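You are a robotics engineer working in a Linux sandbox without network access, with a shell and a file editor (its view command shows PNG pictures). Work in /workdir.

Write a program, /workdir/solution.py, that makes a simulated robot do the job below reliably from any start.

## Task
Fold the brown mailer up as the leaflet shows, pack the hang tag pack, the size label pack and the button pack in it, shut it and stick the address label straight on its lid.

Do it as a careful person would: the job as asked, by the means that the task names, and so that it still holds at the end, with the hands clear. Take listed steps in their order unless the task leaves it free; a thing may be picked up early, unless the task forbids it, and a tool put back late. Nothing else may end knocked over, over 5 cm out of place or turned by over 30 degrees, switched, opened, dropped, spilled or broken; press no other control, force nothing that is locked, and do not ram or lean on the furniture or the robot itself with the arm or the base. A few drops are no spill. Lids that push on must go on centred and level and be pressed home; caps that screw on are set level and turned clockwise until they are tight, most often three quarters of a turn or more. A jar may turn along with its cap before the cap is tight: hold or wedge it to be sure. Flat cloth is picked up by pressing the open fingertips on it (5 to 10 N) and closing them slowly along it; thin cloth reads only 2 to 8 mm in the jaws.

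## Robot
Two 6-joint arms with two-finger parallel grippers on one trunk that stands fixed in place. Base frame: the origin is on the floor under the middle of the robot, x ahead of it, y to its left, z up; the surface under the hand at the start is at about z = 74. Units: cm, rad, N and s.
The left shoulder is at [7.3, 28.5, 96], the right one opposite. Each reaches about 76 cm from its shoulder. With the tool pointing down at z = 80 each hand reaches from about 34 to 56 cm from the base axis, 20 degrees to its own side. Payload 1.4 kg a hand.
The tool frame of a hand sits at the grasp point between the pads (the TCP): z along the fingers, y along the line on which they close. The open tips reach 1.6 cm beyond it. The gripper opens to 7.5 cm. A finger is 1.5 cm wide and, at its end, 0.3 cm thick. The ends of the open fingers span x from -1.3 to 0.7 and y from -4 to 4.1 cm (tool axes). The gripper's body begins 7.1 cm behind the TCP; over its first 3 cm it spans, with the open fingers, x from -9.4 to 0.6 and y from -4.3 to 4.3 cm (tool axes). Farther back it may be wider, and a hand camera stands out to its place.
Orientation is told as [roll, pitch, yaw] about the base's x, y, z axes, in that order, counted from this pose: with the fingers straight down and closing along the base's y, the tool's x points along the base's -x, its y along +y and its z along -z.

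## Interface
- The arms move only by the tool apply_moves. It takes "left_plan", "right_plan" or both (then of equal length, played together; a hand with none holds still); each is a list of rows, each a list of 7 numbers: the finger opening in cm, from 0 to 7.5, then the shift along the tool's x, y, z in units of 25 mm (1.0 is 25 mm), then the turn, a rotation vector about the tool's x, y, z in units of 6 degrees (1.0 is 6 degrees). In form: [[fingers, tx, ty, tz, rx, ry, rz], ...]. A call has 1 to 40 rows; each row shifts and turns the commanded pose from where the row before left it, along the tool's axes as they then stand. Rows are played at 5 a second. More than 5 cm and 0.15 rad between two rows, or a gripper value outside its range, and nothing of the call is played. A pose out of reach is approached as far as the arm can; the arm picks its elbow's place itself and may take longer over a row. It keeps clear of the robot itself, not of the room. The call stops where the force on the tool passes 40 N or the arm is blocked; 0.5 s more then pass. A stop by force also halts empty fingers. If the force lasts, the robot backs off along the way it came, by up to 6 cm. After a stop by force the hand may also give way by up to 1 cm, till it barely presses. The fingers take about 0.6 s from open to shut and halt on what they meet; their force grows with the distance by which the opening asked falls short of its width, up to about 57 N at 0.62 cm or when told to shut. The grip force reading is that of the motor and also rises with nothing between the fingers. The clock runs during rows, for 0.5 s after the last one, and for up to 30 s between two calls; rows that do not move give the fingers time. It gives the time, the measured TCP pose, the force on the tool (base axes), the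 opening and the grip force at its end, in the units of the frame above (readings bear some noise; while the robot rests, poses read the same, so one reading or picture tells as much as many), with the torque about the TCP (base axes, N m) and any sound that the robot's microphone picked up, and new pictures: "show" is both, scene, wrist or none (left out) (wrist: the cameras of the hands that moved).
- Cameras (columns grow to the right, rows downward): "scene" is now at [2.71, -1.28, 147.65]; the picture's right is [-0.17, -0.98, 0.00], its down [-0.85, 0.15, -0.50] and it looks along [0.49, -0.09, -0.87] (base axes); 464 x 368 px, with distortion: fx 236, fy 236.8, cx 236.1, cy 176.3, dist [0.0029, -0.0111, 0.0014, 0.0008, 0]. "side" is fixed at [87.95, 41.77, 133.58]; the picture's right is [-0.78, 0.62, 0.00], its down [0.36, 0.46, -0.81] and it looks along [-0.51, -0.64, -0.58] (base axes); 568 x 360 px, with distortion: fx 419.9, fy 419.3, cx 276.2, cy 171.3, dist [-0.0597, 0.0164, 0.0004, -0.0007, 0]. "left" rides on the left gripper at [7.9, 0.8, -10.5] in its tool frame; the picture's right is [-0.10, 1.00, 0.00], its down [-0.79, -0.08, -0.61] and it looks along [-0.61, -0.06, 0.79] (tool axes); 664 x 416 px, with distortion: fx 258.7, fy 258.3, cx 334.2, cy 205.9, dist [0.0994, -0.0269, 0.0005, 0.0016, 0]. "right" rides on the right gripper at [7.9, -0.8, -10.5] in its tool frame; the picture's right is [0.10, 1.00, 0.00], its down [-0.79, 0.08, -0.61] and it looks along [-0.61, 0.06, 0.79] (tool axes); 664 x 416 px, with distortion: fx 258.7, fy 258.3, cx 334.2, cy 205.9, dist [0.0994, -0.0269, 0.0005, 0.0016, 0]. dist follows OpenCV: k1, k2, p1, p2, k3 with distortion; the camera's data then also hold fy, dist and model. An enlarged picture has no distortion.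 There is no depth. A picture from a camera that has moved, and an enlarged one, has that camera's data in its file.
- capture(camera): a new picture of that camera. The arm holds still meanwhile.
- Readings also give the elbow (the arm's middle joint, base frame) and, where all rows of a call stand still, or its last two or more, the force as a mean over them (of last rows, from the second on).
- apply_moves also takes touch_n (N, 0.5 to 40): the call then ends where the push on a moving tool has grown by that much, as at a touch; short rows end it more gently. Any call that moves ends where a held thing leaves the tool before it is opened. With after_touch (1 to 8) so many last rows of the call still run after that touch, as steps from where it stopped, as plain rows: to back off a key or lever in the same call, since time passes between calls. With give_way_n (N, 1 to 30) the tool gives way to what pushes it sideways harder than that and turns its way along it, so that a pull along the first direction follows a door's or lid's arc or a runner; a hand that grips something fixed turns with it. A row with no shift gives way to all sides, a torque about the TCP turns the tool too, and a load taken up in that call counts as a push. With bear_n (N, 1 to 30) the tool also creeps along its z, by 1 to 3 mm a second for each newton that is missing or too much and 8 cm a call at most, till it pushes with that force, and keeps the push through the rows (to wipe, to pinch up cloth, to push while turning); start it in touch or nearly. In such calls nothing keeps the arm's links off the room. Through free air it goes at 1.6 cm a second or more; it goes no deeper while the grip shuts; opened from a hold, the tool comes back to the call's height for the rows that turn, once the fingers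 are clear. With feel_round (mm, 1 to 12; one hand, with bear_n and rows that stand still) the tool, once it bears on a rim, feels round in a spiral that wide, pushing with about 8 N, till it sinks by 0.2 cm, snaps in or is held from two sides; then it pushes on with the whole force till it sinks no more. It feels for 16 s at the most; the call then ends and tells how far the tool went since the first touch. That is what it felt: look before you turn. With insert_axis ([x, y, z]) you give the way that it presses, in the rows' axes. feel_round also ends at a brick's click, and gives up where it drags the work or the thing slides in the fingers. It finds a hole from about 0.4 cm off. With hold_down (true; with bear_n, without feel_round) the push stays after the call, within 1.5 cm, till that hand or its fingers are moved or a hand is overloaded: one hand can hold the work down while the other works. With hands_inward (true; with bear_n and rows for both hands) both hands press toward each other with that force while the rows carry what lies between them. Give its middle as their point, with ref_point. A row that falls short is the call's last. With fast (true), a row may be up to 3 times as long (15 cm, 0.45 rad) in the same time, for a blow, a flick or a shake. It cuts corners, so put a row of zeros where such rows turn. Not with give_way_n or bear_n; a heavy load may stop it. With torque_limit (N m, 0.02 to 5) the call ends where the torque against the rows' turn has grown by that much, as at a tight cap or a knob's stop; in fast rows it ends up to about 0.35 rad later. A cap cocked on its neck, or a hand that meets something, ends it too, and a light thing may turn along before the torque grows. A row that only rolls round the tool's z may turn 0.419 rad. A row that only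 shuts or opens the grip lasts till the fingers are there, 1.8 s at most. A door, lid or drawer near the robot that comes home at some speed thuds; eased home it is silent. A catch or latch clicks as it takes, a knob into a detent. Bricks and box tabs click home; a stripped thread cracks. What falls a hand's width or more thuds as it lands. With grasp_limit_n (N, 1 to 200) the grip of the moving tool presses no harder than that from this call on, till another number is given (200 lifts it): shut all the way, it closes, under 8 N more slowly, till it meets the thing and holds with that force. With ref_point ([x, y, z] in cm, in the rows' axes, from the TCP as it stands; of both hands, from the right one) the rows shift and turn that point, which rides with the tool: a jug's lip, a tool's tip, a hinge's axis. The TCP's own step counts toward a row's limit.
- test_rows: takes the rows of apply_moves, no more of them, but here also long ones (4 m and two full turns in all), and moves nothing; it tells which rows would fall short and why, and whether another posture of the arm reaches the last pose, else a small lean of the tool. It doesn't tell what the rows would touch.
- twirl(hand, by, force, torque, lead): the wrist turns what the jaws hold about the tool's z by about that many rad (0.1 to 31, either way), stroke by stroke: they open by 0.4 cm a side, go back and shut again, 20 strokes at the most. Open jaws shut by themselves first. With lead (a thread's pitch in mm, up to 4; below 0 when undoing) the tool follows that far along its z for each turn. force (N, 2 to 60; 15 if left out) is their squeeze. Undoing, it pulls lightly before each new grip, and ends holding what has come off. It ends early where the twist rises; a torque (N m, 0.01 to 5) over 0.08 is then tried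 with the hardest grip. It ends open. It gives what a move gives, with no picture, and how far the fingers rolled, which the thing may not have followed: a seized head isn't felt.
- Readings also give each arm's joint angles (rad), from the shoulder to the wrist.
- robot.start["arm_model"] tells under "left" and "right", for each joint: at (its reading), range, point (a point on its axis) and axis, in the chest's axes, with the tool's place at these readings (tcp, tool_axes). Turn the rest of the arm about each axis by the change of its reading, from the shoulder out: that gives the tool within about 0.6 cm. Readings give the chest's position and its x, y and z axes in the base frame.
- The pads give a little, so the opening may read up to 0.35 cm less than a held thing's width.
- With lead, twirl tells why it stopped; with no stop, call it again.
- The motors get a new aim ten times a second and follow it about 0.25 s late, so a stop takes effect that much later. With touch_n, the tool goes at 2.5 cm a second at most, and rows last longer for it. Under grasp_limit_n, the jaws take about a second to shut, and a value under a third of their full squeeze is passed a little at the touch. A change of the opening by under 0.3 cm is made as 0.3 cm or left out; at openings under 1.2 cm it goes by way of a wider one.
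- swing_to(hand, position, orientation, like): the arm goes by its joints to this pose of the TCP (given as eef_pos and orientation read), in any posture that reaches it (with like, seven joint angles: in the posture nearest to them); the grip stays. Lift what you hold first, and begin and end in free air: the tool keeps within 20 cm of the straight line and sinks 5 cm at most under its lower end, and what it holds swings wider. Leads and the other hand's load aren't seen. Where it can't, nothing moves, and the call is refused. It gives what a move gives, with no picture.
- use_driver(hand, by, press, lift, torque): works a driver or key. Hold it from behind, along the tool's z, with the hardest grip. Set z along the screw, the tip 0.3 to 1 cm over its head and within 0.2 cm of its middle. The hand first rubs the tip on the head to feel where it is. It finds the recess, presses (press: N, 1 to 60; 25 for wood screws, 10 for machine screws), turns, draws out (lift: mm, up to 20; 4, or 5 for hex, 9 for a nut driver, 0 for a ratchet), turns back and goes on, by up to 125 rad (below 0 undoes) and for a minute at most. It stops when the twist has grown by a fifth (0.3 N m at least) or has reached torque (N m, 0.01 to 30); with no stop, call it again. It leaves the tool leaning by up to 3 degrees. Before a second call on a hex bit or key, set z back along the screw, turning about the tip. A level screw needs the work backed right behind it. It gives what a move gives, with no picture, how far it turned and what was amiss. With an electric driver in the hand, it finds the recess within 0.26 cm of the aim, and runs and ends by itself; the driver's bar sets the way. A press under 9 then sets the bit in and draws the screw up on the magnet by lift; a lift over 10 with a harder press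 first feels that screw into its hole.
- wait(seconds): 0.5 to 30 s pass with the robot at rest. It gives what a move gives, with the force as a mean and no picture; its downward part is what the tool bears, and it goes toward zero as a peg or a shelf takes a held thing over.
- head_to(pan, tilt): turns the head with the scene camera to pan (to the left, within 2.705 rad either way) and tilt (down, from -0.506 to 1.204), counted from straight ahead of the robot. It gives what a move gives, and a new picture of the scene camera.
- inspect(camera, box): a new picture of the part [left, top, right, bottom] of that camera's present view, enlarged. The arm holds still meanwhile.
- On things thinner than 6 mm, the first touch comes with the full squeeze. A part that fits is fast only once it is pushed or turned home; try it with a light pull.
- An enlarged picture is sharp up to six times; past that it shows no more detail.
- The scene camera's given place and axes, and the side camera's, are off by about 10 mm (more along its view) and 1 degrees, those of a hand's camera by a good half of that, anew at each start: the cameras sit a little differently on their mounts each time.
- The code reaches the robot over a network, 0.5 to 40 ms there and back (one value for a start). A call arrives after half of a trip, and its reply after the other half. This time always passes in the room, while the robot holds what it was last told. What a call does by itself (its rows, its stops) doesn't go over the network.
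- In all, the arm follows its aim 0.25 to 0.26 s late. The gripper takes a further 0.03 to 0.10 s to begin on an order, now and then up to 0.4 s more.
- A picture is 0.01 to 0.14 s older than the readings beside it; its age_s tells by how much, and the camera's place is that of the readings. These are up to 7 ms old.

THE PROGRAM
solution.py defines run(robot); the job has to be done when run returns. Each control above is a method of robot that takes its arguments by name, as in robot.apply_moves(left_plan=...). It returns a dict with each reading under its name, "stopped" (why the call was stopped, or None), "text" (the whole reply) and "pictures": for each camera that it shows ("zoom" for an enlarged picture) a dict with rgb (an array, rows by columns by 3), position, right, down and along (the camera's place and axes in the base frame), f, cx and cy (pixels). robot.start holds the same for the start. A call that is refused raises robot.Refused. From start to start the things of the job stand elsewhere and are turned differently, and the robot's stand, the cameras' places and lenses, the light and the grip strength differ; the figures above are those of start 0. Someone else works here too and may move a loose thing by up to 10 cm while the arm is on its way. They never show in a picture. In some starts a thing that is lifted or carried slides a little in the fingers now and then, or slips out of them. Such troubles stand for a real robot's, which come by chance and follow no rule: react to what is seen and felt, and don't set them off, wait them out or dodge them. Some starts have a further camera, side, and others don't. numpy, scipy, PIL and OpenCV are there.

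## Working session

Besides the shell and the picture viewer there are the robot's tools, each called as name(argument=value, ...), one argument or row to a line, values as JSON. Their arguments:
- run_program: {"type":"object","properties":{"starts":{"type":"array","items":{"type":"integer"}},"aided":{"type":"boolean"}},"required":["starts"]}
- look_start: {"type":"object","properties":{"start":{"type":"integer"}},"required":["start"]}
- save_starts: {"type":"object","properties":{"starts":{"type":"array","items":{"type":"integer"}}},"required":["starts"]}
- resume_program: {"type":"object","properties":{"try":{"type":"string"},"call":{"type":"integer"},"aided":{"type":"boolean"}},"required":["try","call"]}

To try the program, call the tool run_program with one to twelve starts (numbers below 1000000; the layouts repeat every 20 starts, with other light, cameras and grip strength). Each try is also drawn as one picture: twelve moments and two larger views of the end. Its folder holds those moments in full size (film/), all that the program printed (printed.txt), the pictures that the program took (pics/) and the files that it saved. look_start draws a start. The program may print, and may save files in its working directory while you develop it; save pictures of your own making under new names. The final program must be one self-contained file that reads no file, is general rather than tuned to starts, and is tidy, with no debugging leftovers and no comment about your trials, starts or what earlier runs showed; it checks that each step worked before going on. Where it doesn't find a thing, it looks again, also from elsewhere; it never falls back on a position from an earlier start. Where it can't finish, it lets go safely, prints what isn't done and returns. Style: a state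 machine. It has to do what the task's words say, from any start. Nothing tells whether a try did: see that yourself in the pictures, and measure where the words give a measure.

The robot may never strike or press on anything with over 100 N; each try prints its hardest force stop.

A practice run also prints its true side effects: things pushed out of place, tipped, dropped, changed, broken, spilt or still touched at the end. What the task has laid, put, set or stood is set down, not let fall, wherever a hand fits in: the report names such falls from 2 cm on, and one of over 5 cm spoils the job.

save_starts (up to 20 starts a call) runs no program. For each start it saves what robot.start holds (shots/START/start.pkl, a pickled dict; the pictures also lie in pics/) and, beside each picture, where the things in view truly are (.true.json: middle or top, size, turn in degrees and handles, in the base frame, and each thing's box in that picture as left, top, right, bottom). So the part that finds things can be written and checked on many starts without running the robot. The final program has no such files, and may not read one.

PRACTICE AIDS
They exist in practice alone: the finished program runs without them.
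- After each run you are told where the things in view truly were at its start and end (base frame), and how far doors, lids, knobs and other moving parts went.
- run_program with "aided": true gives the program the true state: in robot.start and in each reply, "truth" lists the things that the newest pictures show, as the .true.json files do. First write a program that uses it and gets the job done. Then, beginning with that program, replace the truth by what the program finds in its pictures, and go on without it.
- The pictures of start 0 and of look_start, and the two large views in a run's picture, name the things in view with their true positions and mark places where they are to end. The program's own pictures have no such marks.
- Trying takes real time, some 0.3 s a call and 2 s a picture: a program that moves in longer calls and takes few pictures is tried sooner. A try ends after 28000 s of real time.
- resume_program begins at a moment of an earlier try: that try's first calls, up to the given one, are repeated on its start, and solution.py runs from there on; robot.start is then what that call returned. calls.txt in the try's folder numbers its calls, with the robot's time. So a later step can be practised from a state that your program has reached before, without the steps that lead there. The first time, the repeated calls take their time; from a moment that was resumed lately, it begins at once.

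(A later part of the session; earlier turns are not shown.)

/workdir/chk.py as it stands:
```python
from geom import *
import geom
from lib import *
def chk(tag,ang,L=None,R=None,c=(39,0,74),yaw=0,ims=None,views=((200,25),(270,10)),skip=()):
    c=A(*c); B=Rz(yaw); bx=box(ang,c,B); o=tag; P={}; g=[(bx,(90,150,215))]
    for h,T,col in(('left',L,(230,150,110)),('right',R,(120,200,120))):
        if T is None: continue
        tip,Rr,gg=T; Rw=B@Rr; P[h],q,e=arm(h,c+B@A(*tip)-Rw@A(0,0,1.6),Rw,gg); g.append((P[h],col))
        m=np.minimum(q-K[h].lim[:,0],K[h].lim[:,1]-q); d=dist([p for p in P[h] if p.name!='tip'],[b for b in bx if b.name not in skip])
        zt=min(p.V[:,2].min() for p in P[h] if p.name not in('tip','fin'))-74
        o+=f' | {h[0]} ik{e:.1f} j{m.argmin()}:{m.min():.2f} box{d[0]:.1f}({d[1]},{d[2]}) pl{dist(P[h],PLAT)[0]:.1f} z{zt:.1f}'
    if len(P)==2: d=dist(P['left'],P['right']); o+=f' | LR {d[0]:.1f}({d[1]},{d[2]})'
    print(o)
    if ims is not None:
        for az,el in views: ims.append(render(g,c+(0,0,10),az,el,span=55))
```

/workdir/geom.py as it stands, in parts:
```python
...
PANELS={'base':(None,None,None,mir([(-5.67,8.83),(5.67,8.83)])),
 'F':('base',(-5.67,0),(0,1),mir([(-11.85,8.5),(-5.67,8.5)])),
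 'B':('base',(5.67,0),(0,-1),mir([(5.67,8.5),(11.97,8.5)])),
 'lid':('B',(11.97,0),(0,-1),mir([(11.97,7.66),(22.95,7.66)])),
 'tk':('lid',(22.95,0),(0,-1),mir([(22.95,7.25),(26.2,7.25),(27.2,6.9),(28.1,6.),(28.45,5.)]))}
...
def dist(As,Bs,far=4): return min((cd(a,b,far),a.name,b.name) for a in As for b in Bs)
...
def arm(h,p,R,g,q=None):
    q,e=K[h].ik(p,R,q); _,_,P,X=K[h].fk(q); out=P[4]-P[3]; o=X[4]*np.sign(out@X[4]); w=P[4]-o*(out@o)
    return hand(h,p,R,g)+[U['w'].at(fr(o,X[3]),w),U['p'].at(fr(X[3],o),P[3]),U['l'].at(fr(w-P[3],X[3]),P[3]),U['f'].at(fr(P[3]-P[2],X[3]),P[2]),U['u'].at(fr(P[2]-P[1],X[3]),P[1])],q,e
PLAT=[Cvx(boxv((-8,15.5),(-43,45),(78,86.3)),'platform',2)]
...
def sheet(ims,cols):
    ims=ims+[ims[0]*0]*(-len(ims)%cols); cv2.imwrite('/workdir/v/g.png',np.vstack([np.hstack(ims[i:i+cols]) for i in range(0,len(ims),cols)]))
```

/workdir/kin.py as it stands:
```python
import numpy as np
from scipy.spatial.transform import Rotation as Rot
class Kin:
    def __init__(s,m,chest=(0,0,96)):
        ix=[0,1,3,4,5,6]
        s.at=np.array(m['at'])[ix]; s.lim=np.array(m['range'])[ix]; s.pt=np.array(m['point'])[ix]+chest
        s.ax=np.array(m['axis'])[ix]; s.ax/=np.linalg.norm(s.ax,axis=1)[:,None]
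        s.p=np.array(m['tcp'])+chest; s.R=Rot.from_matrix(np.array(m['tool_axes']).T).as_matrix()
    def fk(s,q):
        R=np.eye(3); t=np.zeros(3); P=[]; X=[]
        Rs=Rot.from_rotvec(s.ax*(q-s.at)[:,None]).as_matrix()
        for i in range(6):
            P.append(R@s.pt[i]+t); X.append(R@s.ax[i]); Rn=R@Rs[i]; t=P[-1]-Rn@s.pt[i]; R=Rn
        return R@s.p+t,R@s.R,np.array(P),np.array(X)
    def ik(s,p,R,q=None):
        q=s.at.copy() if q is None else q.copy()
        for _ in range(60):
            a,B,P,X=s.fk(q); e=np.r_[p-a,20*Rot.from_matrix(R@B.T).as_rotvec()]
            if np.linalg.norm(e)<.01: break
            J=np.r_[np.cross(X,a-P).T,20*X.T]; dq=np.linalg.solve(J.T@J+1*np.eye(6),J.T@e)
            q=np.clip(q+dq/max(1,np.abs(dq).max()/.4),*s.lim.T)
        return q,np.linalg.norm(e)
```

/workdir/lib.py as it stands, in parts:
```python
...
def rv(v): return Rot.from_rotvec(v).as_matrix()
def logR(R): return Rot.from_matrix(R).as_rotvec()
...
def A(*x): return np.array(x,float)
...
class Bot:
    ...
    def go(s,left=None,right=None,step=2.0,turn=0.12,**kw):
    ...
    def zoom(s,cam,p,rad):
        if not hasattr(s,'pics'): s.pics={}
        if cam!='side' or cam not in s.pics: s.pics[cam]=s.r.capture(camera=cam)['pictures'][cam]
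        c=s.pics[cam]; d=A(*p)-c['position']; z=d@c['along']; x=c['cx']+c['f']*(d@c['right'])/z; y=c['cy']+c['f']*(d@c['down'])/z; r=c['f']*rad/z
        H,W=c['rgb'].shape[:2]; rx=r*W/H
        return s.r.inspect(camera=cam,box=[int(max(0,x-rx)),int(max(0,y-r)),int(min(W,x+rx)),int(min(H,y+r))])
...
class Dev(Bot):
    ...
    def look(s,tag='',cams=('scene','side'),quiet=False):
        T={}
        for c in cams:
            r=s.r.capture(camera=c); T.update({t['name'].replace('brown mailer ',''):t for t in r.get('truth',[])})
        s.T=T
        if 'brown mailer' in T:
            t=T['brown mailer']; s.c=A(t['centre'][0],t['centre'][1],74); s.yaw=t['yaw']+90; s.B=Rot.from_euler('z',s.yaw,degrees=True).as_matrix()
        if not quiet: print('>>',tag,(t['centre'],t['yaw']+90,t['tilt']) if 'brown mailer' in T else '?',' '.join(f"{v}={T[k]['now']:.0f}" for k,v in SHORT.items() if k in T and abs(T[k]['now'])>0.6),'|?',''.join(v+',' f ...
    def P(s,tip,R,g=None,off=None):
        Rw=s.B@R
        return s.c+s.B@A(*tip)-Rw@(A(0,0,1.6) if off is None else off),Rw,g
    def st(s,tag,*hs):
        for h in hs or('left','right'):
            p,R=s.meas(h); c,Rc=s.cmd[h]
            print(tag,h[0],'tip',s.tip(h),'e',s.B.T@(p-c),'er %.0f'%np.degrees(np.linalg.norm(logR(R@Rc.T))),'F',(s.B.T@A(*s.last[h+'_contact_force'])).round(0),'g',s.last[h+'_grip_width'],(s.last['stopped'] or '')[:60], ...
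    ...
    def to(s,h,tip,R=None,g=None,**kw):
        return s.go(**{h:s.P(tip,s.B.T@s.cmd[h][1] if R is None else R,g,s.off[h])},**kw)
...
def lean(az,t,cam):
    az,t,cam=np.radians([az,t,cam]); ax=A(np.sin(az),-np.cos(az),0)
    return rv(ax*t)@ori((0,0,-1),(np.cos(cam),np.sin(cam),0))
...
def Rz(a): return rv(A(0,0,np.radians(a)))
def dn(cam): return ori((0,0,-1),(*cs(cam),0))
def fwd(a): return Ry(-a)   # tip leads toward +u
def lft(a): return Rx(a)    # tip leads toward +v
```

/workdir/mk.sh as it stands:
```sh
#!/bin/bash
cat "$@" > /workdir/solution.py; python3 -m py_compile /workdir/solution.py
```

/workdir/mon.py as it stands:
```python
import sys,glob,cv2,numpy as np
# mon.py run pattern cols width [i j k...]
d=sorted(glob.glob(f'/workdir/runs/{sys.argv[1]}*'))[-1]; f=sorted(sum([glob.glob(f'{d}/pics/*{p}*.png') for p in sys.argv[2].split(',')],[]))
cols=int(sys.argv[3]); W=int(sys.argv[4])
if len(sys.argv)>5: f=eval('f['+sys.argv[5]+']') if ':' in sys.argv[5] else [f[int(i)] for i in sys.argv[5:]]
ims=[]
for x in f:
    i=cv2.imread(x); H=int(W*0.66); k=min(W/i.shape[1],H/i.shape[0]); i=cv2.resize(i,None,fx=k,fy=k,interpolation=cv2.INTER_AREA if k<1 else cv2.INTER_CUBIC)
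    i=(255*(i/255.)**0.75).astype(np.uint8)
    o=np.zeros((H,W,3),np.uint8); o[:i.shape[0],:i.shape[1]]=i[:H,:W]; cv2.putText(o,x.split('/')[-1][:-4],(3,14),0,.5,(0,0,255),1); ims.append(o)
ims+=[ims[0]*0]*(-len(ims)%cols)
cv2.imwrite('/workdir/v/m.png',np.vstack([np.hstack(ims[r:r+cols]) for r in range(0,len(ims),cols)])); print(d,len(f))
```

```bash
cd /workdir && cat tab.py; ls shots/9; python3 - <<'E'
import json,glob
for s in range(20):
    T={}
    for f in glob.glob(f'shots/{s}/*.true.json')+glob.glob(f'shots/{s}/pics/*.true.json'):
        j=json.load(open(f))
        if s==0 and not T: print(j.keys())
        for t in j[[k for k in j if isinstance(j[k],list)][0]]: T[t['name']]=t
    print(s,[v for k,v in T.get('label feeder',{}).items() if k in('centre','yaw','size')],T['address label']['centre'],T['address label']['yaw'],[v for k,v in T.get('shirt tray',{}).items() if k in('centre','yaw','size')])
E
```

```text
import json,pickle,glob
for i in range(20):
    T={}
    for f in glob.glob(f'shots/{i}/pics/*.true.json'):
        for t in json.load(open(f))['things']: T[t['name']]=t
    s=pickle.load(open(f'shots/{i}/start.pkl','rb'))
    o=f'{i:2d} '
    for n in ['brown mailer','hang tag pack','size label pack','button pack','address label']:
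        t=T.get(n)
        o+= f"| {t['centre']} {t['yaw']:.0f} " if t else '| - '
    print(o, T['brown mailer']['size'], [T[n]['size'] for n in ['hang tag pack','size label pack','button pack'] if n in T] if i<3 else '', list(s['pictures']) if len(s['pictures'])<4 else '')
    if i in(12,): print(sorted(T))
pics
start.pkl
dict_keys(['time_s', 'things'])
0 [] [55.2, 16.0, 81.5] -66.0 []
1 [] [49.5, 27.3, 81.5] -107.0 []
2 [] [46.4, 27.2, 81.5] -109.0 []
3 [] [43.8, 24.6, 81.5] -97.0 []
4 [] [52.1, 21.1, 81.5] -96.0 []
5 [] [46.8, 27.4, 81.5] -67.0 []
6 [] [51.5, 26.0, 81.5] -100.0 []
7 [] [60.1, 31.6, 81.5] -116.0 []
8 [] [51.5, 24.6, 81.5] -96.0 []
9 [] [50.1, 25.4, 81.5] -56.0 []
10 [] [56.8, 24.7, 81.5] -63.0 []
11 [] [58.3, 26.5, 81.5] -90.0 []
12 [[54.0, 28.5, 77.7], [12.0, 11.8, 7.5], -54.0] [50.5, 25.9, 81.5] -54.0 [[47.0, 51.5, 76.0], [24.4, 45.6, 4.0], -90.0]
13 [] [50.3, 24.2, 81.5] -60.0 []
14 [] [54.2, 25.5, 81.5] -53.0 []
15 [] [52.9, 27.6, 81.5] -66.0 []
16 [] [54.8, 28.9, 81.5] -74.0 [[52.0, 51.5, 76.0], [24.4, 45.6, 4.0], -90.0]
17 [] [49.9, 25.8, 81.5] -75.0 []
18 [] [50.9, 26.5, 81.5] -91.0 []
19 [] [49.0, 27.0, 81.5] -93.0 []
```

```bash
cd /workdir && cat > e5.py <<'E'
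def run(robot):
    b=Dev(robot); b.look('start',quiet=True)
    RR=fwd(15)@lft(25)@dn(270); v=-5
    for t in(35,25,15,0):
        RL=lft(-t)@dn(90)
        b.go(left=b.P((0,8,10),RL,4),right=b.P((-12,-26,14),RR,0))
        b.to('left',(2,3,3)); b.to('left',(2,3,.6),step=.5); b.st(t,'left'); b.to('left',(2,3,-.4),step=.5); b.st(t,'left'); b.to('left',(2,3,-1.8),step=.5); b.st(t,'left')
        if t in(35,0): b.zoom('side',b.c+(0,8,4),12);b.zoom('scene',b.c+(0,8,4),14)
        b.to('left',(2,3,3))
E
./mk.sh lib.py e5.py
```

```text
(no output)
```

run_program(
  starts=[9],
  aided=true,
)

```text
start 9: the program ran to its end; ended at 34 s after 33 calls; force stops 0; side effects: none; picture: runs/018_start9/film.png
truly, at the start (base frame, cm): brown mailer middle [39.2, 0.7, 74.1], turned -84.0 degrees; hang tag pack middle [48.7, -31.8, 74.8], turned 155.0 degrees; brown mailer inside top [39.6, 0.7, 74.3], turned -84.0 degrees; size label pack middle [55.3, -17.5, 74.8], turned -117.0 degrees; button pack middle [30.2, -20.9, 74.8], turned -93.0 degrees; address label middle [50.1, 25.4, 81.5], turned -56.0 degrees; brown mailer left front ear middle [29.4, 10.7, 74.1], turned to -0.0 degrees (shut 90.0, open 0.0); brown mailer left outer wall middle [37.9, 12.6, 74.1], turned to -0.0 degrees (shut 90.0, open 0.0); brown mailer left wall top middle [37.5, 16.1, 74.1], turned to 0.0 degrees (shut 90.0, open 0.0); brown mailer right inner wall middle [41.2, -18.1, 74.1], turned to 0.0 degrees (shut 90.0, open 0.0); brown mailer front wall middle [30.4, -0.2, 74.1], turned to 0.0 degrees (shut 90.0, open 0.0); brown mailer left inner wall middle [37.1, 19.5, 74.1], turned to 0.0 degrees (shut 90.0, open 0.0); brown mailer right front ear middle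 [31.7, -11.2, 74.1], turned to -0.0 degrees (shut 90.0, open 0.0); brown mailer right wall top middle [40.8, -14.7, 74.1], turned to 0.0 degrees (shut 90.0, open 0.0); brown mailer right outer wall middle [40.4, -11.2, 74.1], turned to -0.0 degrees (shut 90.0, open 0.0); brown mailer left back ear middle [46.6, 12.5, 74.1], turned to 0.0 degrees (shut 90.0, open 0.0)
truly, at the end (base frame, cm): brown mailer middle [39.3, 0.6, 74.2], turned -84.0 degrees; hang tag pack middle [48.7, -31.8, 74.8], turned 155.0 degrees; brown mailer inside top [39.7, 0.6, 74.3], turned -84.0 degrees; size label pack middle [55.3, -17.5, 74.8], turned -117.0 degrees; button pack middle [30.2, -20.9, 74.8], turned -93.0 degrees; address label middle [50.1, 25.4, 81.5], turned -56.0 degrees; brown mailer left outer wall middle [38.0, 12.5, 74.2], turned to 0.0 degrees (shut 90.0, open 0.0); brown mailer back wall middle [48.1, 1.5, 74.2], turned to 0.0 degrees (shut 90.0, open 0.0); brown mailer left back ear middle [46.7, 12.5, 74.2], turned to 0.0 degrees (shut 90.0, open 0.0); brown mailer left wall top middle [37.6, 16.0, 74.2], turned to -0.0 degrees (shut 90.0, open 0.0); brown mailer front wall middle [30.6, -0.3, 74.2], turned to 0.0 degrees (shut 90.0, open 0.0); brown mailer left front ear middle [29.5, 10.6, 74.2], turned to 0.0 degrees (shut 90.0, open 0.0); brown mailer left inner wall middle [37.3, 19.4, 74.2], turned to -0.0 degrees (shut 90.0, open 0.0); brown mailer left lid wing middle [55.6, 12.4, 74.2], turned to 0.0 degrees (shut 90.0, open 0.0); brown mailer lid middle [56.6, 2.5, 74.2], turned to -0.0 degrees (shut 90.0, open 0.0); brown mailer right back ear middle [49.1, -9.4, 74.2], turned to 0.0 degrees (shut 90.0, open 0.0)
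truly, parts that move: brown mailer left front ear turns from 90 (shut) to 0 (open) degrees: -0 at the start, -0 to -0 on the way, 0 at the end; brown mailer left outer wall turns from 90 (shut) to 0 (open) degrees: -0 at the start, -0 to -0 on the way, 0 at the end; brown mailer left wall top turns from 90 (shut) to 0 (open) degrees: 0 at the start, 0 to 0 on the way, -0 at the end; brown mailer right inner wall turns from 90 (shut) to 0 (open) degrees: 0 at the start, 0 to 0 on the way, -0 at the end; brown mailer front wall turns from 90 (shut) to 0 (open) degrees: 0 at the start, 0 to 0 on the way, 0 at the end; brown mailer left inner wall turns from 90 (shut) to 0 (open) degrees: 0 at the start, 0 to 0 on the way, -0 at the end; brown mailer right front ear turns from 90 (shut) to 0 (open) degrees: -0 at the start, -0 to -0 on the way, -0 at the end; brown mailer right wall top turns from 90 (shut) to 0 (open) degrees: 0 at the start, 0 to 0 on the way, 0 at the end
35 l tip [2.13 2.77 1.84] e [ 0.12 -0.22  1.24] er 0 F [-3.  3.  8.] g 3.97  
35 l tip [2.13 2.73 1.74] e [ 0.13 -0.25  2.13] er 1 F [-2.  4. 12.] g 3.97  
35 l tip [2.26 2.62 1.63] e [ 0.26 -0.34  3.4 ] er 2 F [-5.  6. 20.] g 3.94  
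25 l tip [2.14 2.98 1.49] e [ 0.13 -0.01  0.88] er 1 F [-2.  2.  6.] g 4.0  
25 l tip [2.13 2.93 1.38] e [ 0.12 -0.06  1.77] er 1 F [-2.  2.  8.] g 3.97  
25 l tip [2.1  2.86 1.22] e [ 0.09 -0.13  3.01] er 1 F [-4.  3. 15.] g 3.97  
15 l tip [2.06 2.94 1.07] e [ 0.05 -0.05  0.46] er 0 F [ 2. -1.  2.] g 4.0  
15 l tip [2.03 2.92 0.94] e [ 0.02 -0.08  1.33] er 0 F [-1.  1.  6.] g 4.0  
15 l tip [2.08 2.93 0.79] e [ 0.07 -0.06  2.58] er 0 F [-3.  2. 10.] g 3.97  
0 l tip [2.08 3.04 0.91] e [0.08 0.04 0.31] er 0 F [0. 0. 1.] g 4.0  
0 l tip [2.15 2.93 0.42] e [ 0.14 -0.07  0.82] er 0 F [0. 0. 2.] g 4.0  
0 l tip [2.21 3.   0.25] e [ 0.2  -0.    2.05] er 1 F [-1. -2.  8.] g 3.97
```

```bash
cd /workdir && python3 mon.py 018 zoom 2 640
```

```text
/workdir/runs/018_start9 4
```

View /workdir/v/m.png

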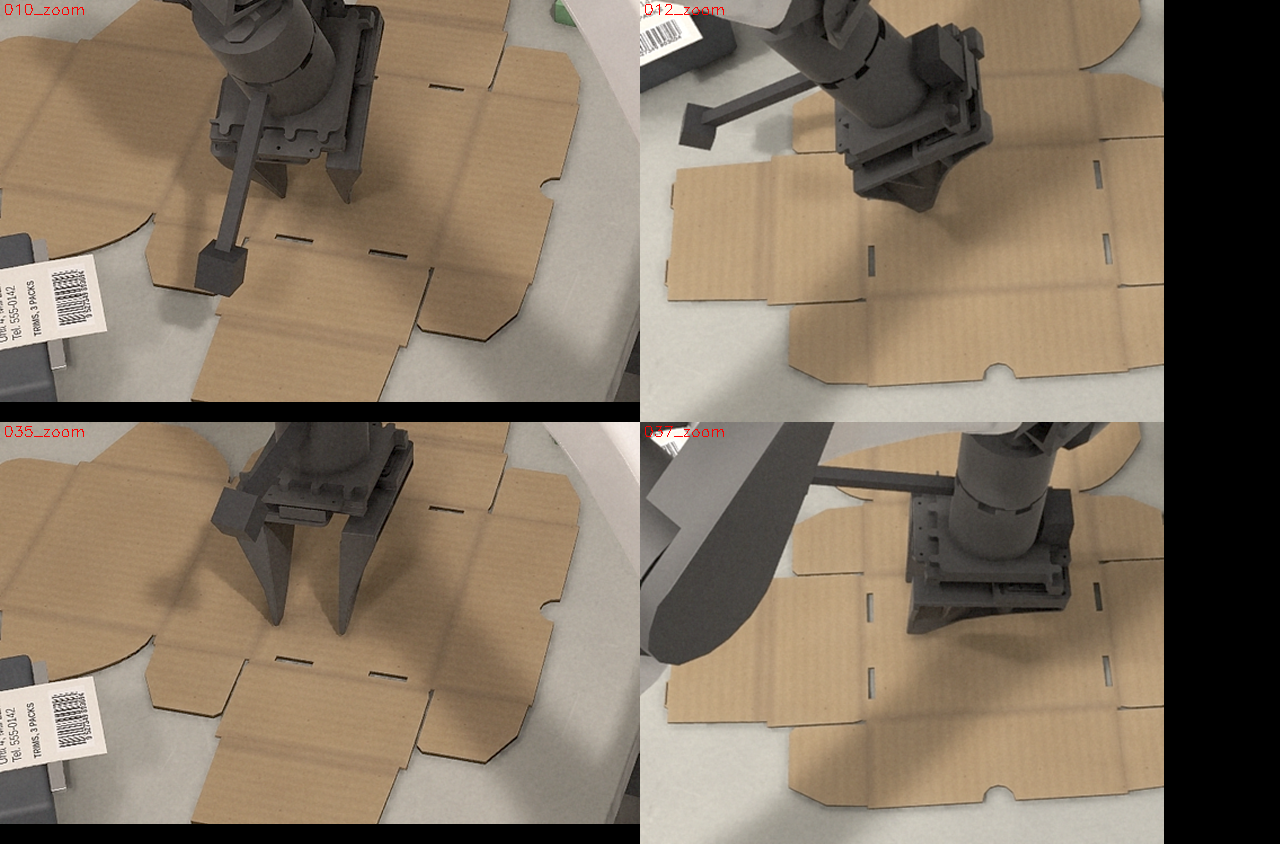

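```bash
cd /workdir
python3 - <<'E'
import pickle
s=pickle.load(open('/workdir/shots/9/start.pkl','rb'))
print([k for k in s]); print({k:v for k,v in s['pictures']['left'].items() if k!='rgb'}); print(s['arm_model']['left'])
E
cat > gen.py <<'E'
from chk import *
rng=np.random.default_rng(1); out={}
for h,sg in(('left',1),('right',-1)):
    L=[]
    for cam in list(np.linspace(230,50,14))+list(np.linspace(50,230,14)):
        while 1:
            R=lean(rng.uniform(-60,140)*-sg,rng.uniform(0,42),180+sg*(cam-180)); tip=A(rng.uniform(31,48),rng.uniform(-8,8),rng.uniform(81,88)); p=tip-1.6*R[:,2]
            P,q,e=arm(h,p,R,4); m=np.minimum(q-K[h].lim[:,0],K[h].lim[:,1]-q).min()
            if e<.05 and m>.15 and dist(P,PLAT)[0]>3 and min(x.V[:,2].min() for x in P)>80.5 and min(x.V[:,2].min() for x in P if x.name not in('tip','fin'))>85: break
        L.append((p.round(2).tolist(),logR(R).round(4).tolist()))
    out[h]=L
open('poses.py','w').write('POSES='+repr(out)+'\n')
E
python3 gen.py
cat > e6.py <<'E'
def run(robot):
    b=Dev(robot); b.look('start',quiet=True); out=[]
    park={'left':((30,28,96),dn(180),4),'right':((30,-28,96),dn(180),4)}
    b.go(**park)
    for h in('left','right'):
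        for p,w in POSES[h]:
            r=b.go(**{h:(p,rv(A(*w)),4)},step=4,turn=.14)
            r=robot.capture(camera=h) ; d=dict(b.last); d['pic']=r['pictures'][h]; d['h']=h; d['cmd']=b.cmd[h]; d['cap']={k:v for k,v in r.items() if k!='pictures'}; out.append(d)
        b.go(**{h:park[h]},step=4)
    pickle.dump((out,b.T,robot.start['arm_model']),open('cal.pkl','wb'))
E
./mk.sh lib.py poses.py e6.py; cat mk.sh
```

```text
['stopped', 'text', 'time_s', 'left_eef_pos', 'left_orientation', 'left_contact_force', 'left_wrist_torque', 'left_grip_width', 'left_grasp_force', 'left_joint angles', 'left_elbow', 'right_eef_pos', 'right_orientation', 'right_contact_force', 'right_wrist_torque', 'right_grip_width', 'right_grasp_force', 'right_joint angles', 'right_elbow', 'chest position', 'chest axes', 'head pan, tilt', 'pictures', 'arm_model']
{'position': array([ 24.44,   9.23, 105.68]), 'right': array([ 0.0996,  0.995 , -0.0054]), 'down': array([ 0.788 , -0.0755,  0.611 ]), 'along': array([ 0.6076, -0.0651, -0.7915]), 'f': 258.7, 'cx': 334.2, 'cy': 205.9, 'fy': 258.3, 'dist': array([ 0.0994, -0.0269,  0.0005,  0.0016,  0.    ]), 'model': 'radial', 'age_s': 0.053}
{'at': [0.60929, 0.40247, 0.0, 1.4481, 1.28875, 1.56486, 0.60807], 'range': [[-2.58309, 3.01942], [-1.53589, 2.05949], [0.0, 0.0], [0.03491, 3.05433], [-1.53589, 1.53589], [0.03491, 3.10669], [-2.05949, 2.05949]], 'point': [[6.0, 30.0, -4.09], [7.64, 28.85, 0.0], [7.64, 28.85, 0.0], [16.12, 22.94, 24.29], [36.79, 8.51, 23.29], [40.04, 6.24, 15.9], [36.8, 8.48, 12.36]], 'axis': [[0.0, 0.0, -1.0], [0.5723, 0.8201, 0.0], [0.0, 0.0, 0.0], [0.5723, 0.8201, 0.0], [0.5723, 0.8201, 0.0], [0.8201, -0.5723, 0.0023], [0.0016, 0.0062, 1.0]], 'slides': [False, False, False, False, False, False, False], 'tcp': [32.38, 8.41, -0.73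], 'tool_axes': [[-1.0, 0.0013, 0.0016], [0.0013, 1.0, -0.0062], [-0.0016, -0.0062, -1.0]]}
#!/bin/bash
cat "$@" > /workdir/solution.py; python3 -m py_compile /workdir/solution.py
```

run_program(
  starts=[9,12],
  aided=true,
)

```text
start 9: the program ran to its end; ended at 88 s after 117 calls; force stops 0; side effects: none; picture: runs/019_start9/film.png
truly, at the start (base frame, cm): brown mailer middle [39.2, 0.7, 74.1], turned -84.0 degrees; hang tag pack middle [48.7, -31.8, 74.8], turned 155.0 degrees; brown mailer inside top [39.6, 0.7, 74.3], turned -84.0 degrees; size label pack middle [55.3, -17.5, 74.8], turned -117.0 degrees; button pack middle [30.2, -20.9, 74.8], turned -93.0 degrees; address label middle [50.1, 25.4, 81.5], turned -56.0 degrees; brown mailer left front ear middle [29.4, 10.7, 74.1], turned to -0.0 degrees (shut 90.0, open 0.0); brown mailer left outer wall middle [37.9, 12.6, 74.1], turned to -0.0 degrees (shut 90.0, open 0.0); brown mailer left wall top middle [37.5, 16.1, 74.1], turned to 0.0 degrees (shut 90.0, open 0.0); brown mailer right inner wall middle [41.2, -18.1, 74.1], turned to 0.0 degrees (shut 90.0, open 0.0); brown mailer front wall middle [30.4, -0.2, 74.1], turned to 0.0 degrees (shut 90.0, open 0.0); brown mailer left inner wall middle [37.1, 19.5, 74.1], turned to 0.0 degrees (shut 90.0, open 0.0); brown mailer right front ear middle [31.7, -11.2, 74.1], turned to -0.0 degrees (shut 90.0, open 0.0); brown mailer right wall top middle [40.8, -14.7, 74.1], turned to 0.0 degrees (shut 90.0, open 0.0); brown mailer right outer wall middle [40.4, -11.2, 74.1], turned to -0.0 degrees (shut 90.0, open 0.0); brown mailer left back ear middle [46.6, 12.5, 74.1], turned to 0.0 degrees (shut 90.0, open 0.0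)
truly, at the end (base frame, cm): brown mailer middle [39.2, 0.7, 74.1], turned -84.0 degrees; hang tag pack middle [48.7, -31.8, 74.8], turned 155.0 degrees; brown mailer inside top [39.6, 0.7, 74.3], turned -84.0 degrees; size label pack middle [55.3, -17.5, 74.8], turned -117.0 degrees; button pack middle [30.2, -20.9, 74.8], turned -93.0 degrees; address label middle [50.1, 25.4, 81.5], turned -56.0 degrees; brown mailer left inner wall middle [37.1, 19.5, 74.1], turned to 0.0 degrees (shut 90.0, open 0.0); brown mailer left wall top middle [37.5, 16.1, 74.1], turned to 0.0 degrees (shut 90.0, open 0.0); brown mailer right inner wall middle [41.2, -18.1, 74.1], turned to 0.0 degrees (shut 90.0, open 0.0); brown mailer right front ear middle [31.7, -11.2, 74.1], turned to -0.0 degrees (shut 90.0, open 0.0); brown mailer right wall top middle [40.8, -14.7, 74.1], turned to 0.0 degrees (shut 90.0, open 0.0); brown mailer left outer wall middle [37.9, 12.6, 74.1], turned to -0.0 degrees (shut 90.0, open 0.0); brown mailer left front ear middle [29.4, 10.7, 74.1], turned to -0.0 degrees (shut 90.0, open 0.0); brown mailer right outer wall middle [40.4, -11.2, 74.1], turned to -0.0 degrees (shut 90.0, open 0.0); label feeder middle [53.6, 27.8, 77.7], turned -56.0 degrees; yellow t-shirt middle [36.0, 52.3, 76.6], its own corners (two of the hem, then the upper outer ends) [[41.6, 56.8, 76.0], [41.3, 53.6, 74.5], [35.7, 55.1, 74.5], [41.4, 41.9, 74.5]], the middle of its top edge [32.6, 50.7, 74.8], 23% lying open
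truly, parts that move: brown mailer left front ear turns from 90 (shut) to 0 (open) degrees: -0 at the start, -0 to -0 on the way, -0 at the end; brown mailer left outer wall turns from 90 (shut) to 0 (open) degrees: -0 at the start, -0 to -0 on the way, -0 at the end; brown mailer left wall top turns from 90 (shut) to 0 (open) degrees: 0 at the start, 0 to 0 on the way, 0 at the end; brown mailer right inner wall turns from 90 (shut) to 0 (open) degrees: 0 at the start, 0 to 0 on the way, 0 at the end; brown mailer front wall turns from 90 (shut) to 0 (open) degrees: 0 at the start, 0 to 0 on the way, 0 at the end; brown mailer left inner wall turns from 90 (shut) to 0 (open) degrees: 0 at the start, 0 to 0 on the way, 0 at the end; brown mailer right front ear turns from 90 (shut) to 0 (open) degrees: -0 at the start, -0 to -0 on the way, -0 at the end; brown mailer right wall top turns from 90 (shut) to 0 (open) degrees: 0 at the start, 0 to 0 on the way, 0 at the end

start 12: the program ran to its end; ended at 87 s after 117 calls; force stops 0; side effects: none; picture: runs/019_start12/film.png
truly, at the start (base frame, cm): brown mailer middle [43.3, 2.2, 74.1], turned -95.0 degrees; hang tag pack middle [50.1, -26.4, 74.8], turned -69.0 degrees; brown mailer inside top [43.7, 2.2, 74.3], turned -95.0 degrees; size label pack middle [59.8, -18.9, 74.8], turned 42.0 degrees; button pack middle [30.1, -30.5, 74.8], turned -67.0 degrees; address label middle [50.5, 25.9, 81.5], turned -54.0 degrees; yellow t-shirt middle [36.0, 52.3, 76.6], its own corners (two of the hem, then the upper outer ends) [[41.6, 56.8, 76.0], [41.3, 53.6, 74.5], [35.7, 55.1, 74.5], [41.4, 41.9, 74.5]], the middle of its top edge [32.6, 50.7, 74.8], 23% lying open; brown mailer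 right inner wall middle [41.8, -16.7, 74.1], turned to 0.0 degrees (shut 90.0, open 0.0); brown mailer right wall top middle [42.0, -13.2, 74.1], turned to 0.0 degrees (shut 90.0, open 0.0); brown mailer right front ear middle [33.8, -8.1, 74.1], turned to -0.0 degrees (shut 90.0, open 0.0); brown mailer right outer wall middle [42.3, -9.8, 74.1], turned to -0.0 degrees (shut 90.0, open 0.0); shirt tray middle [47.0, 51.5, 76.0], turned -90.0 degrees; brown mailer right back ear middle [51.0, -9.5, 74.1], turned to 0.0 degrees (shut 90.0, open 0.0); brown mailer front wall middle [34.5, 2.9, 74.1], turned to 0.0 degrees (shut 90.0, open 0.0); label feeder middle [54.0, 28.5, 77.7], turned -54.0 degrees; brown mailer left inner wall middle [44.8, 21.1, 74.1], turned to 0.0 degrees (shut 90.0, open 0.0)
truly, at the end (base frame, cm): brown mailer middle [43.3, 2.2, 74.1], turned -95.0 degrees; hang tag pack middle [50.1, -26.4, 74.8], turned -69.0 degrees; brown mailer inside top [43.7, 2.2, 74.3], turned -95.0 degrees; size label pack middle [59.8, -18.9, 74.8], turned 42.0 degrees; button pack middle [30.1, -30.5, 74.8], turned -67.0 degrees; address label middle [50.5, 25.9, 81.5], turned -54.0 degrees; brown mailer left front ear middle [35.5, 13.9, 74.1], turned to -0.0 degrees (shut 90.0, open 0.0); brown mailer right inner wall middle [41.8, -16.7, 74.1], turned to 0.0 degrees (shut 90.0, open 0.0); brown mailer left inner wall middle [44.8, 21.1, 74.1], turned to 0.0 degrees (shut 90.0, open 0.0); brown mailer left wall top middle [44.5, 17.6, 74.1], turned to 0.0 degrees (shut 90.0, open 0.0); brown mailer right wall top middle [42.0, -13.2, 74.1], turned to 0.0 degrees (shut 90.0, open 0.0); brown mailer left outer wall middle [44.3, 14.2, 74.1], turned to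 -0.0 degrees (shut 90.0, open 0.0); brown mailer right front ear middle [33.8, -8.1, 74.1], turned to -0.0 degrees (shut 90.0, open 0.0); label feeder middle [54.0, 28.5, 77.7], turned -54.0 degrees; brown mailer right outer wall middle [42.3, -9.8, 74.1], turned to -0.0 degrees (shut 90.0, open 0.0); yellow t-shirt middle [36.0, 52.3, 76.6], its own corners (two of the hem, then the upper outer ends) [[41.6, 56.8, 76.0], [41.3, 53.6, 74.5], [35.7, 55.1, 74.5], [41.4, 41.9, 74.5]], the middle of its top edge [32.6, 50.7, 74.8], 23% lying open
truly, parts that move: brown mailer right inner wall turns from 90 (shut) to 0 (open) degrees: 0 at the start, 0 to 0 on the way, 0 at the end; brown mailer right wall top turns from 90 (shut) to 0 (open) degrees: 0 at the start, 0 to 0 on the way, 0 at the end; brown mailer right front ear turns from 90 (shut) to 0 (open) degrees: -0 at the start, -0 to -0 on the way, -0 at the end; brown mailer right outer wall turns from 90 (shut) to 0 (open) degrees: -0 at the start, -0 to -0 on the way, -0 at the end; brown mailer right back ear turns from 90 (shut) to 0 (open) degrees: 0 at the start, 0 to 0 on the way, 0 at the end; brown mailer front wall turns from 90 (shut) to 0 (open) degrees: 0 at the start, 0 to 0 on the way, 0 at the end; brown mailer left inner wall turns from 90 (shut) to 0 (open) degrees: 0 at the start, 0 to 0 on the way, 0 at the end; brown mailer left front ear turns from 90 (shut) to 0 (open) degrees: -0 at the start, -0 to -0 on the way, -0 at the end
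```

```bash
cd /workdir && cat > t.py <<'E'
import pickle,numpy as np,cv2
from geom import *
from lib import *
def outline():
    o=[]
    for n,P in PANELS.items(): o.append(np.array(P[3]))
    return o
ims=[]
for run,c,yaw in(('019_start9',(39.2,.7),6),('019_start12',(43.3,2.2),-5)):
    out,T,am=pickle.load(open(f'runs/{run}/cal.pkl','rb'))
    for i in(1,8,13,30,36,44):
        p=out[i]['pic']; im=p['rgb'][...,::-1].copy(); Rc=np.array([p['right'],p['down'],p['along']]); Km=np.array([[p['f'],0,p['cx']],[0,p['fy'],p['cy']],[0,0,1]])
        for o in outline():
            o=np.vstack([np.linspace(a,b,8) for a,b in zip(o,np.roll(o,-1,0))])
            X=(np.c_[o,np.full(len(o),.3)]@Rz(yaw).T+A(*c,74)-p['position'])@Rc.T; X=X[(X[:,2]>.5*np.hypot(X[:,0],X[:,1]))]
            if len(X):
                for x in cv2.projectPoints(X,np.zeros(3),np.zeros(3),Km,p['dist'])[0][:,0]: cv2.circle(im,tuple(int(v) for v in x),1,(0,255,0),-1)
        ims.append(cv2.resize(im,None,fx=.7,fy=.7,interpolation=cv2.INTER_AREA))
sheet(ims,3)
E
python3 t.py
```

```text
(no output)
```

View /workdir/v/g.png

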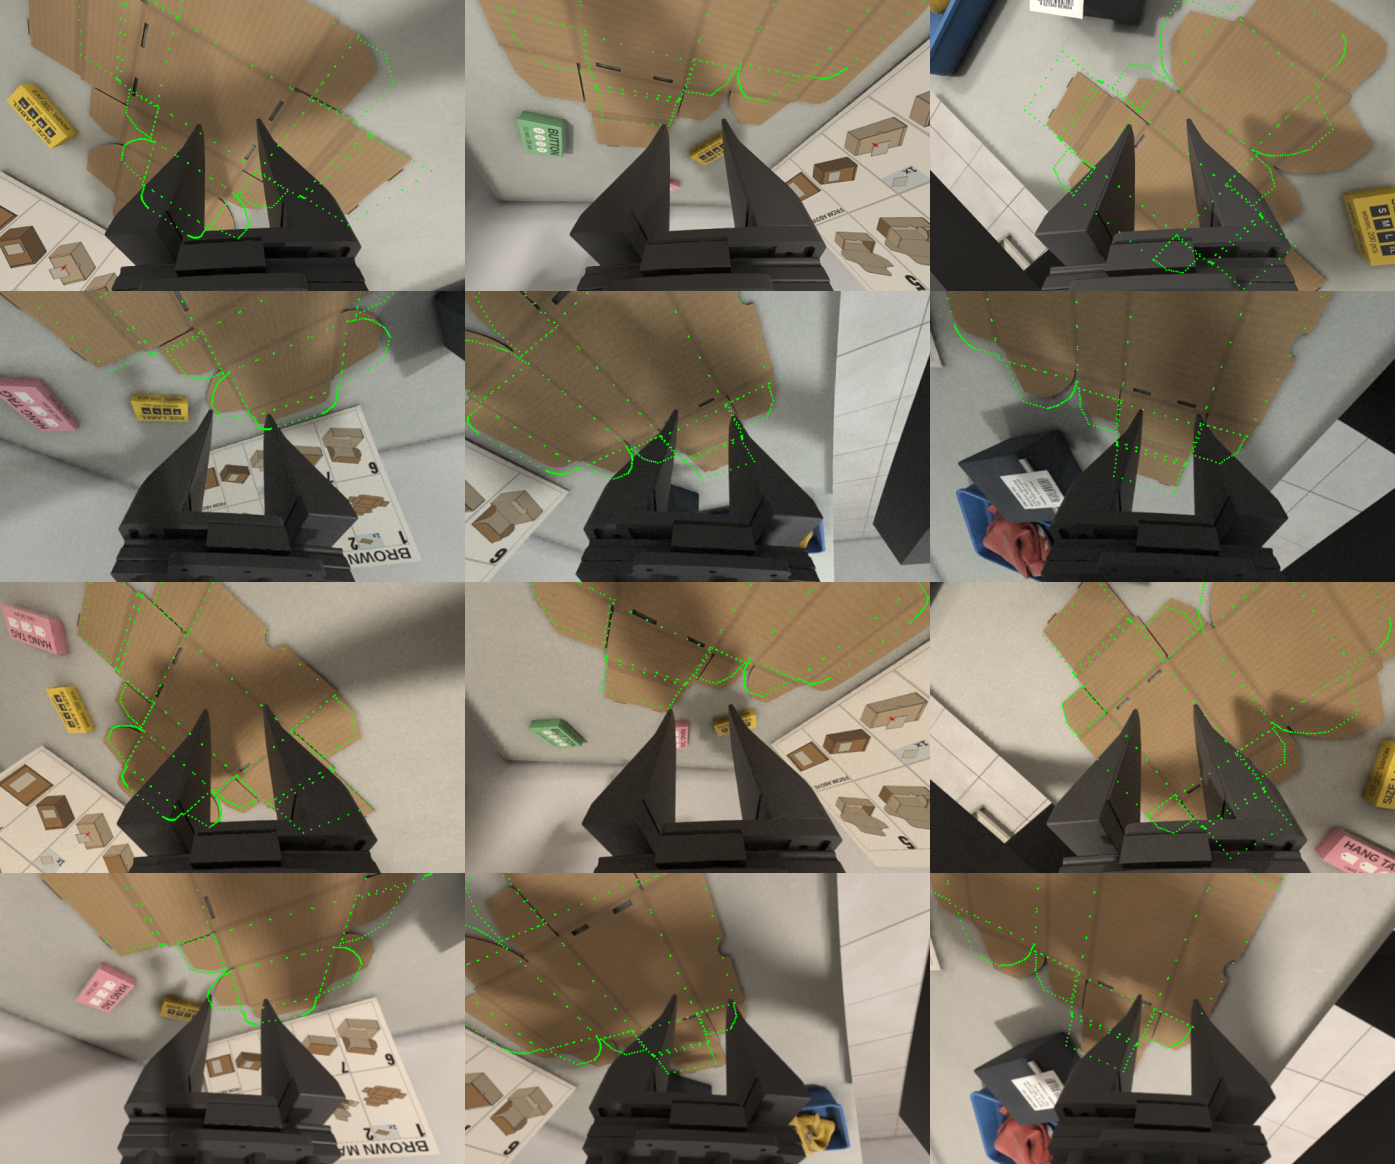

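```bash
cd /workdir && cat > v0.py <<'E'
import pickle,numpy as np,cv2
from scipy.optimize import least_squares
from geom import PANELS,sheet
from lib import *
class Cam:
    def __init__(s,pic):
        s.rgb=pic['rgb']; s.p=A(*pic['position']); s.R=Rot.from_matrix(np.array([pic['right'],pic['down'],pic['along']]).T).as_matrix()
        s.f=A(pic['f'],pic.get('fy',pic['f'])); s.c=A(pic['cx'],pic['cy']); s.k=A(*pic.get('dist',[0]*5)); s.H,s.W=s.rgb.shape[:2]
    def px(s,X,p=None,R=None):
        d=(X-(s.p if p is None else p))@(s.R if R is None else R); z=np.maximum(d[...,2],1e-3); x,y=np.clip(d[...,0]/z,-1.7,1.7),np.clip(d[...,1]/z,-1.2,1.2); r=x*x+y*y; k=s.k; g=1+r*(k[0]+r*(k[1]+r*k[4]))
        return np.stack([x*g+2*k[2]*x*y+k[3]*(r+2*x*x),y*g+k[2]*(r+2*y*y)+2*k[3]*x*y],-1)*s.f+s.c
    def rays(s,uv):
        K=np.array([[s.f[0],0,s.c[0]],[0,s.f[1],s.c[1]],[0,0,1]]); n=cv2.undistortPoints(np.asarray(uv,float).reshape(-1,1,2),K,s.k)[:,0]
        return np.c_[n,np.ones(len(n))]
def samp(im,uv):
    sh=uv.shape[:-1]; uv=uv.reshape(sh[0],-1,2).astype(np.float32)
    return cv2.remap(im,uv[...,0],uv[...,1],cv2.INTER_LINEAR,borderMode=cv2.BORDER_REPLICATE).reshape(sh+im.shape[2:])
K_=20; M=np.zeros((60*K_,60*K_),np.uint8)
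for P in PANELS.values(): cv2.fillPoly(M,[np.round((np.array(P[3])+(22,30))*K_).astype(np.int32)],1)
M=cv2.morphologyEx(M,cv2.MORPH_CLOSE,np.ones((9,9))); cv2.circle(M,(int((22-11.85)*K_),30*K_),int(1.2*K_),0,-1)
SDF=cv2.GaussianBlur((cv2.distanceTransform(1-M,cv2.DIST_L2,5)-cv2.distanceTransform(M,cv2.DIST_L2,5))/K_,(0,0),1)
def sdf(uv): return samp(SDF,(uv+(22,30))*K_)
def chroma(rgb,s=.8):
    L=np.log(cv2.GaussianBlur(rgb.astype(np.float32),(0,0),s)+4)
    return L.mean(-1),np.stack([L[...,0]-L[...,2],L[...,0]-L[...,1]],-1)
def boundary(cam,c,B):
    L,C=chroma(cam.rgb); g=np.mgrid[-11:28:.5,-22:22:.5].reshape(2,-1).T; g=g[sdf(g)<-1.5]
    uv=cam.px(np.c_[g,np.full(len(g),.3)]@B.T+c); uv=uv[(uv>0).all(1)&(uv<(cam.W-1,cam.H-1)).all(1)]
    v=samp(C,uv); v=v[v[:,0]>np.percentile(v[:,0],75)-.15]; m=np.median(v,0)
    d=C-m; a=d[...,0]; b=d[...,1]-.42*a
    mask=((a>-.28)&(a<.4)&(abs(b)<.09)).astype(np.uint8); mask=cv2.morphologyEx(mask,cv2.MORPH_OPEN,np.ones((3,3))); mask=cv2.morphologyEx(mask,cv2.MORPH_CLOSE,np.ones((3,3)))
    n,lab,st,_=cv2.connectedComponentsWithStats(mask); Lc=np.median(L[mask>0]); mask=np.isin(lab,1+np.where(st[1:,4]>1500)[0]).astype(np.uint8)
    cs_=[q[:,0] for q in cv2.findContours(mask,cv2.RETR_LIST,cv2.CHAIN_APPROX_NONE)[0] if len(q)>120]; q=np.vstack(cs_).astype(float)
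    sm=cv2.GaussianBlur(mask.astype(np.float32),(0,0),2); n=-np.stack([samp(cv2.Sobel(sm,-1,1,0),q),samp(cv2.Sobel(sm,-1,0,1),q)],-1); n/=np.linalg.norm(n,axis=1)[:,None]+1e-9
    ok=(q>4).all(1)&(q<(cam.W-5,cam.H-5)).all(1)&(samp(L,q+5*n)>Lc-.45)&(samp(a,q+5*n)<-.3)
    return (q+.5*n)[ok],mask
def fit(cam,c,B,q):
    r=cam.rays(q)
    def res(x):
        R=rv(x[3:])@cam.R; p=cam.p+x[:3]; d=r@R.T@B; o=(p-c)@B; dz=np.minimum(d[:,2],-.05)
        e=[sdf((o+d*((z-o[2])/dz)[:,None])[:,:2]) for z in(0,.3)]; t=-o[2]/dz
        return np.minimum(*e)*20/t*np.sqrt(-dz/np.linalg.norm(d,axis=1))
    x=np.zeros(6)
    for sc,w in((1,10),(.4,3),(.15,.3),(.07,.03)):
        o=least_squares(lambda y:np.r_[res(y-1),w*(y[:3]-1)*.3,w*(y[3:]-1)*2],x+1,loss='cauchy',f_scale=sc,diff_step=[2e-2]*3+[1e-3]*3,x_scale=[1]*3+[.05]*3,max_nfev=25); x=o.x-1
    e=res(x); return x,e,np.linalg.inv(o.jac.T@o.jac)*.07**2*20
if __name__=='__main__':
  ims=[]
  for run,c,yaw in(('019_start9',(39.2,.7),6),('019_start12',(43.3,2.2),-5)):
    out,T,am=pickle.load(open(f'runs/{run}/cal.pkl','rb')); c=A(*c,74); B=Rz(yaw); F=[]
    for i,d in enumerate(out):
        cam=Cam(d['pic']); q,mask=boundary(cam,c,B); x,e,cov=fit(cam,c,B,q[::2]); F.append((x,e,cov,q))
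        if i%4==0: print(i,d['h'],x[:3],np.degrees(x[3:]),len(q),'med %.3f in %.2f'%(np.median(abs(e)),(abs(e)<.15).mean()),np.sqrt(np.diag(cov))[:3])
        if i in(1,13,44):
            im=cam.rgb[...,::-1].copy()
            for p_,e_ in zip(q[::2],e): cv2.circle(im,tuple(int(v) for v in p_),1,(0,255,0) if abs(e_)<.12 else (0,0,255),-1)
            ims.append(cv2.resize(im,None,fx=.7,fy=.7,interpolation=cv2.INTER_AREA))
    pickle.dump(F,open(f'runs/{run}/fit.pkl','wb'))
  sheet(ims,3)
E
time python3 v0.py
```

```text
0 left [ 2.27  0.93 -2.  ] [4.08 5.12 0.19] 898 med 0.057 in 0.78 [0.07 0.14 0.15]
4 left [ 2.1   1.23 -0.8 ] [ 5.39  3.99 -1.05] 803 med 0.052 in 0.90 [0.15 0.31 0.11]
8 left [-9.85 -3.59 -9.12] [ -2.85 -15.2   19.97] 1485 med 0.374 in 0.18 [0.17 0.3  0.26]
12 left [ 1.8  -0.15 -1.18] [ 6.92  3.64 -0.58] 720 med 0.041 in 0.96 [0.13 0.22 0.04]
16 left [ 1.67  0.08 -0.45] [ 6.29  3.29 -1.04] 671 med 0.035 in 0.97 [0.29 0.21 0.07]
20 left [2.58 0.86 0.17] [ 6.    3.79 -0.89] 1333 med 0.069 in 0.63 [0.13 0.22 0.07]
24 left [ 2.02  0.27 -0.46] [ 4.43  6.15 -0.61] 780 med 0.058 in 0.91 [0.14 0.29 0.18]
28 right [-1.   -0.31 -0.87] [ 1.69 -3.92 -0.74] 1071 med 0.103 in 0.61 [0.01 0.31 0.07]
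32 right [-0.07 -0.05 -0.09] [ 3.14 -1.12  0.57] 716 med 0.053 in 1.00 [0.17 0.63 0.18]
36 right [-0.18  0.55 -1.2 ] [ 2.73 -1.67 -0.61] 884 med 0.054 in 0.71 [0.14 0.29 0.09]
40 right [-0.77  0.88 -0.92] [ 2.54 -1.08 -0.59] 649 med 0.041 in 0.95 [0.14 0.31 0.06]
44 right [-0.52  0.75 -1.12] [ 2.84 -1.11 -0.49] 739 med 0.044 in 0.94 [0.15 0.21 0.08]
48 right [-0.1   0.52 -0.82] [ 2.92 -1.85  0.08] 995 med 0.064 in 0.71 [0.15 0.19 0.08]
52 right [ 0.06 -0.1  -0.33] [ 2.52 -2.38  0.13] 791 med 0.052 in 0.91 [0.12 0.35 0.07]
0 left [ 1.1   0.53 -0.55] [-0.02  1.38 -0.78] 1090 med 0.082 in 0.57 [0.06 0.22 0.15]
4 left [ 1.29  0.46 -0.46] [ 0.09  2.18 -0.93] 812 med 0.058 in 0.87 [0.16 0.23 0.16]
8 left [ -8.26  -2.59 -10.78] [-13.22 -14.84  16.29] 1463 med 0.285 in 0.19 [0.22 0.23 0.32]
12 left [ 0.73  0.46 -1.71] [0.21 2.45 0.32] 744 med 0.050 in 0.95 [0.23 0.29 0.06]
16 left [ 0.68  0.36 -1.37] [-0.05  2.63 -0.5 ] 647 med 0.049 in 0.97 [0.33 0.29 0.17]
20 left [-1.   -0.12 -3.56] [ 0.57 -4.57 -0.15] 1172 med 0.566 in 0.28 [0.   0.27 0.16]
24 left [ 1.18  0.97 -1.04] [-2.38  1.29 -0.95] 720 med 0.077 in 0.77 [0.16 0.28 0.06]
28 right [ 0.45  0.89 -0.46] [-2.29 -1.05 -5.17] 1269 med 0.081 in 0.58 [0.13 0.31 0.14]
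32 right [-0.21  0.26 -0.33] [ 2.61 -1.94 -3.36] 766 med 0.047 in 0.99 [0.12 0.26 0.12]
36 right [-0.81  0.45 -0.29] [-0.75 -2.13 -5.07] 1129 med 0.065 in 0.67 [0.07 0.32 0.11]
40 right [-0.48 -0.22  0.54] [-0.42 -1.44 -4.48] 680 med 0.067 in 0.91 [0.23 0.48 0.33]
44 right [-0.78 -0.25  0.1 ] [ 0.49 -2.34 -3.89] 739 med 0.055 in 0.85 [0.18 0.39 0.23]
48 right [-0.72  0.43 -0.61] [ 1.26 -2.25 -4.4 ] 1305 med 0.092 in 0.61 [0.1  0.23 0.11]
52 right [-0.03  1.   -0.12] [ 0.41 -1.63 -4.82] 715 med 0.048 in 0.90 [0.1  0.51 0.12]
real	0m6.319s
user	0m6.326s
sys	0m0.191s
```

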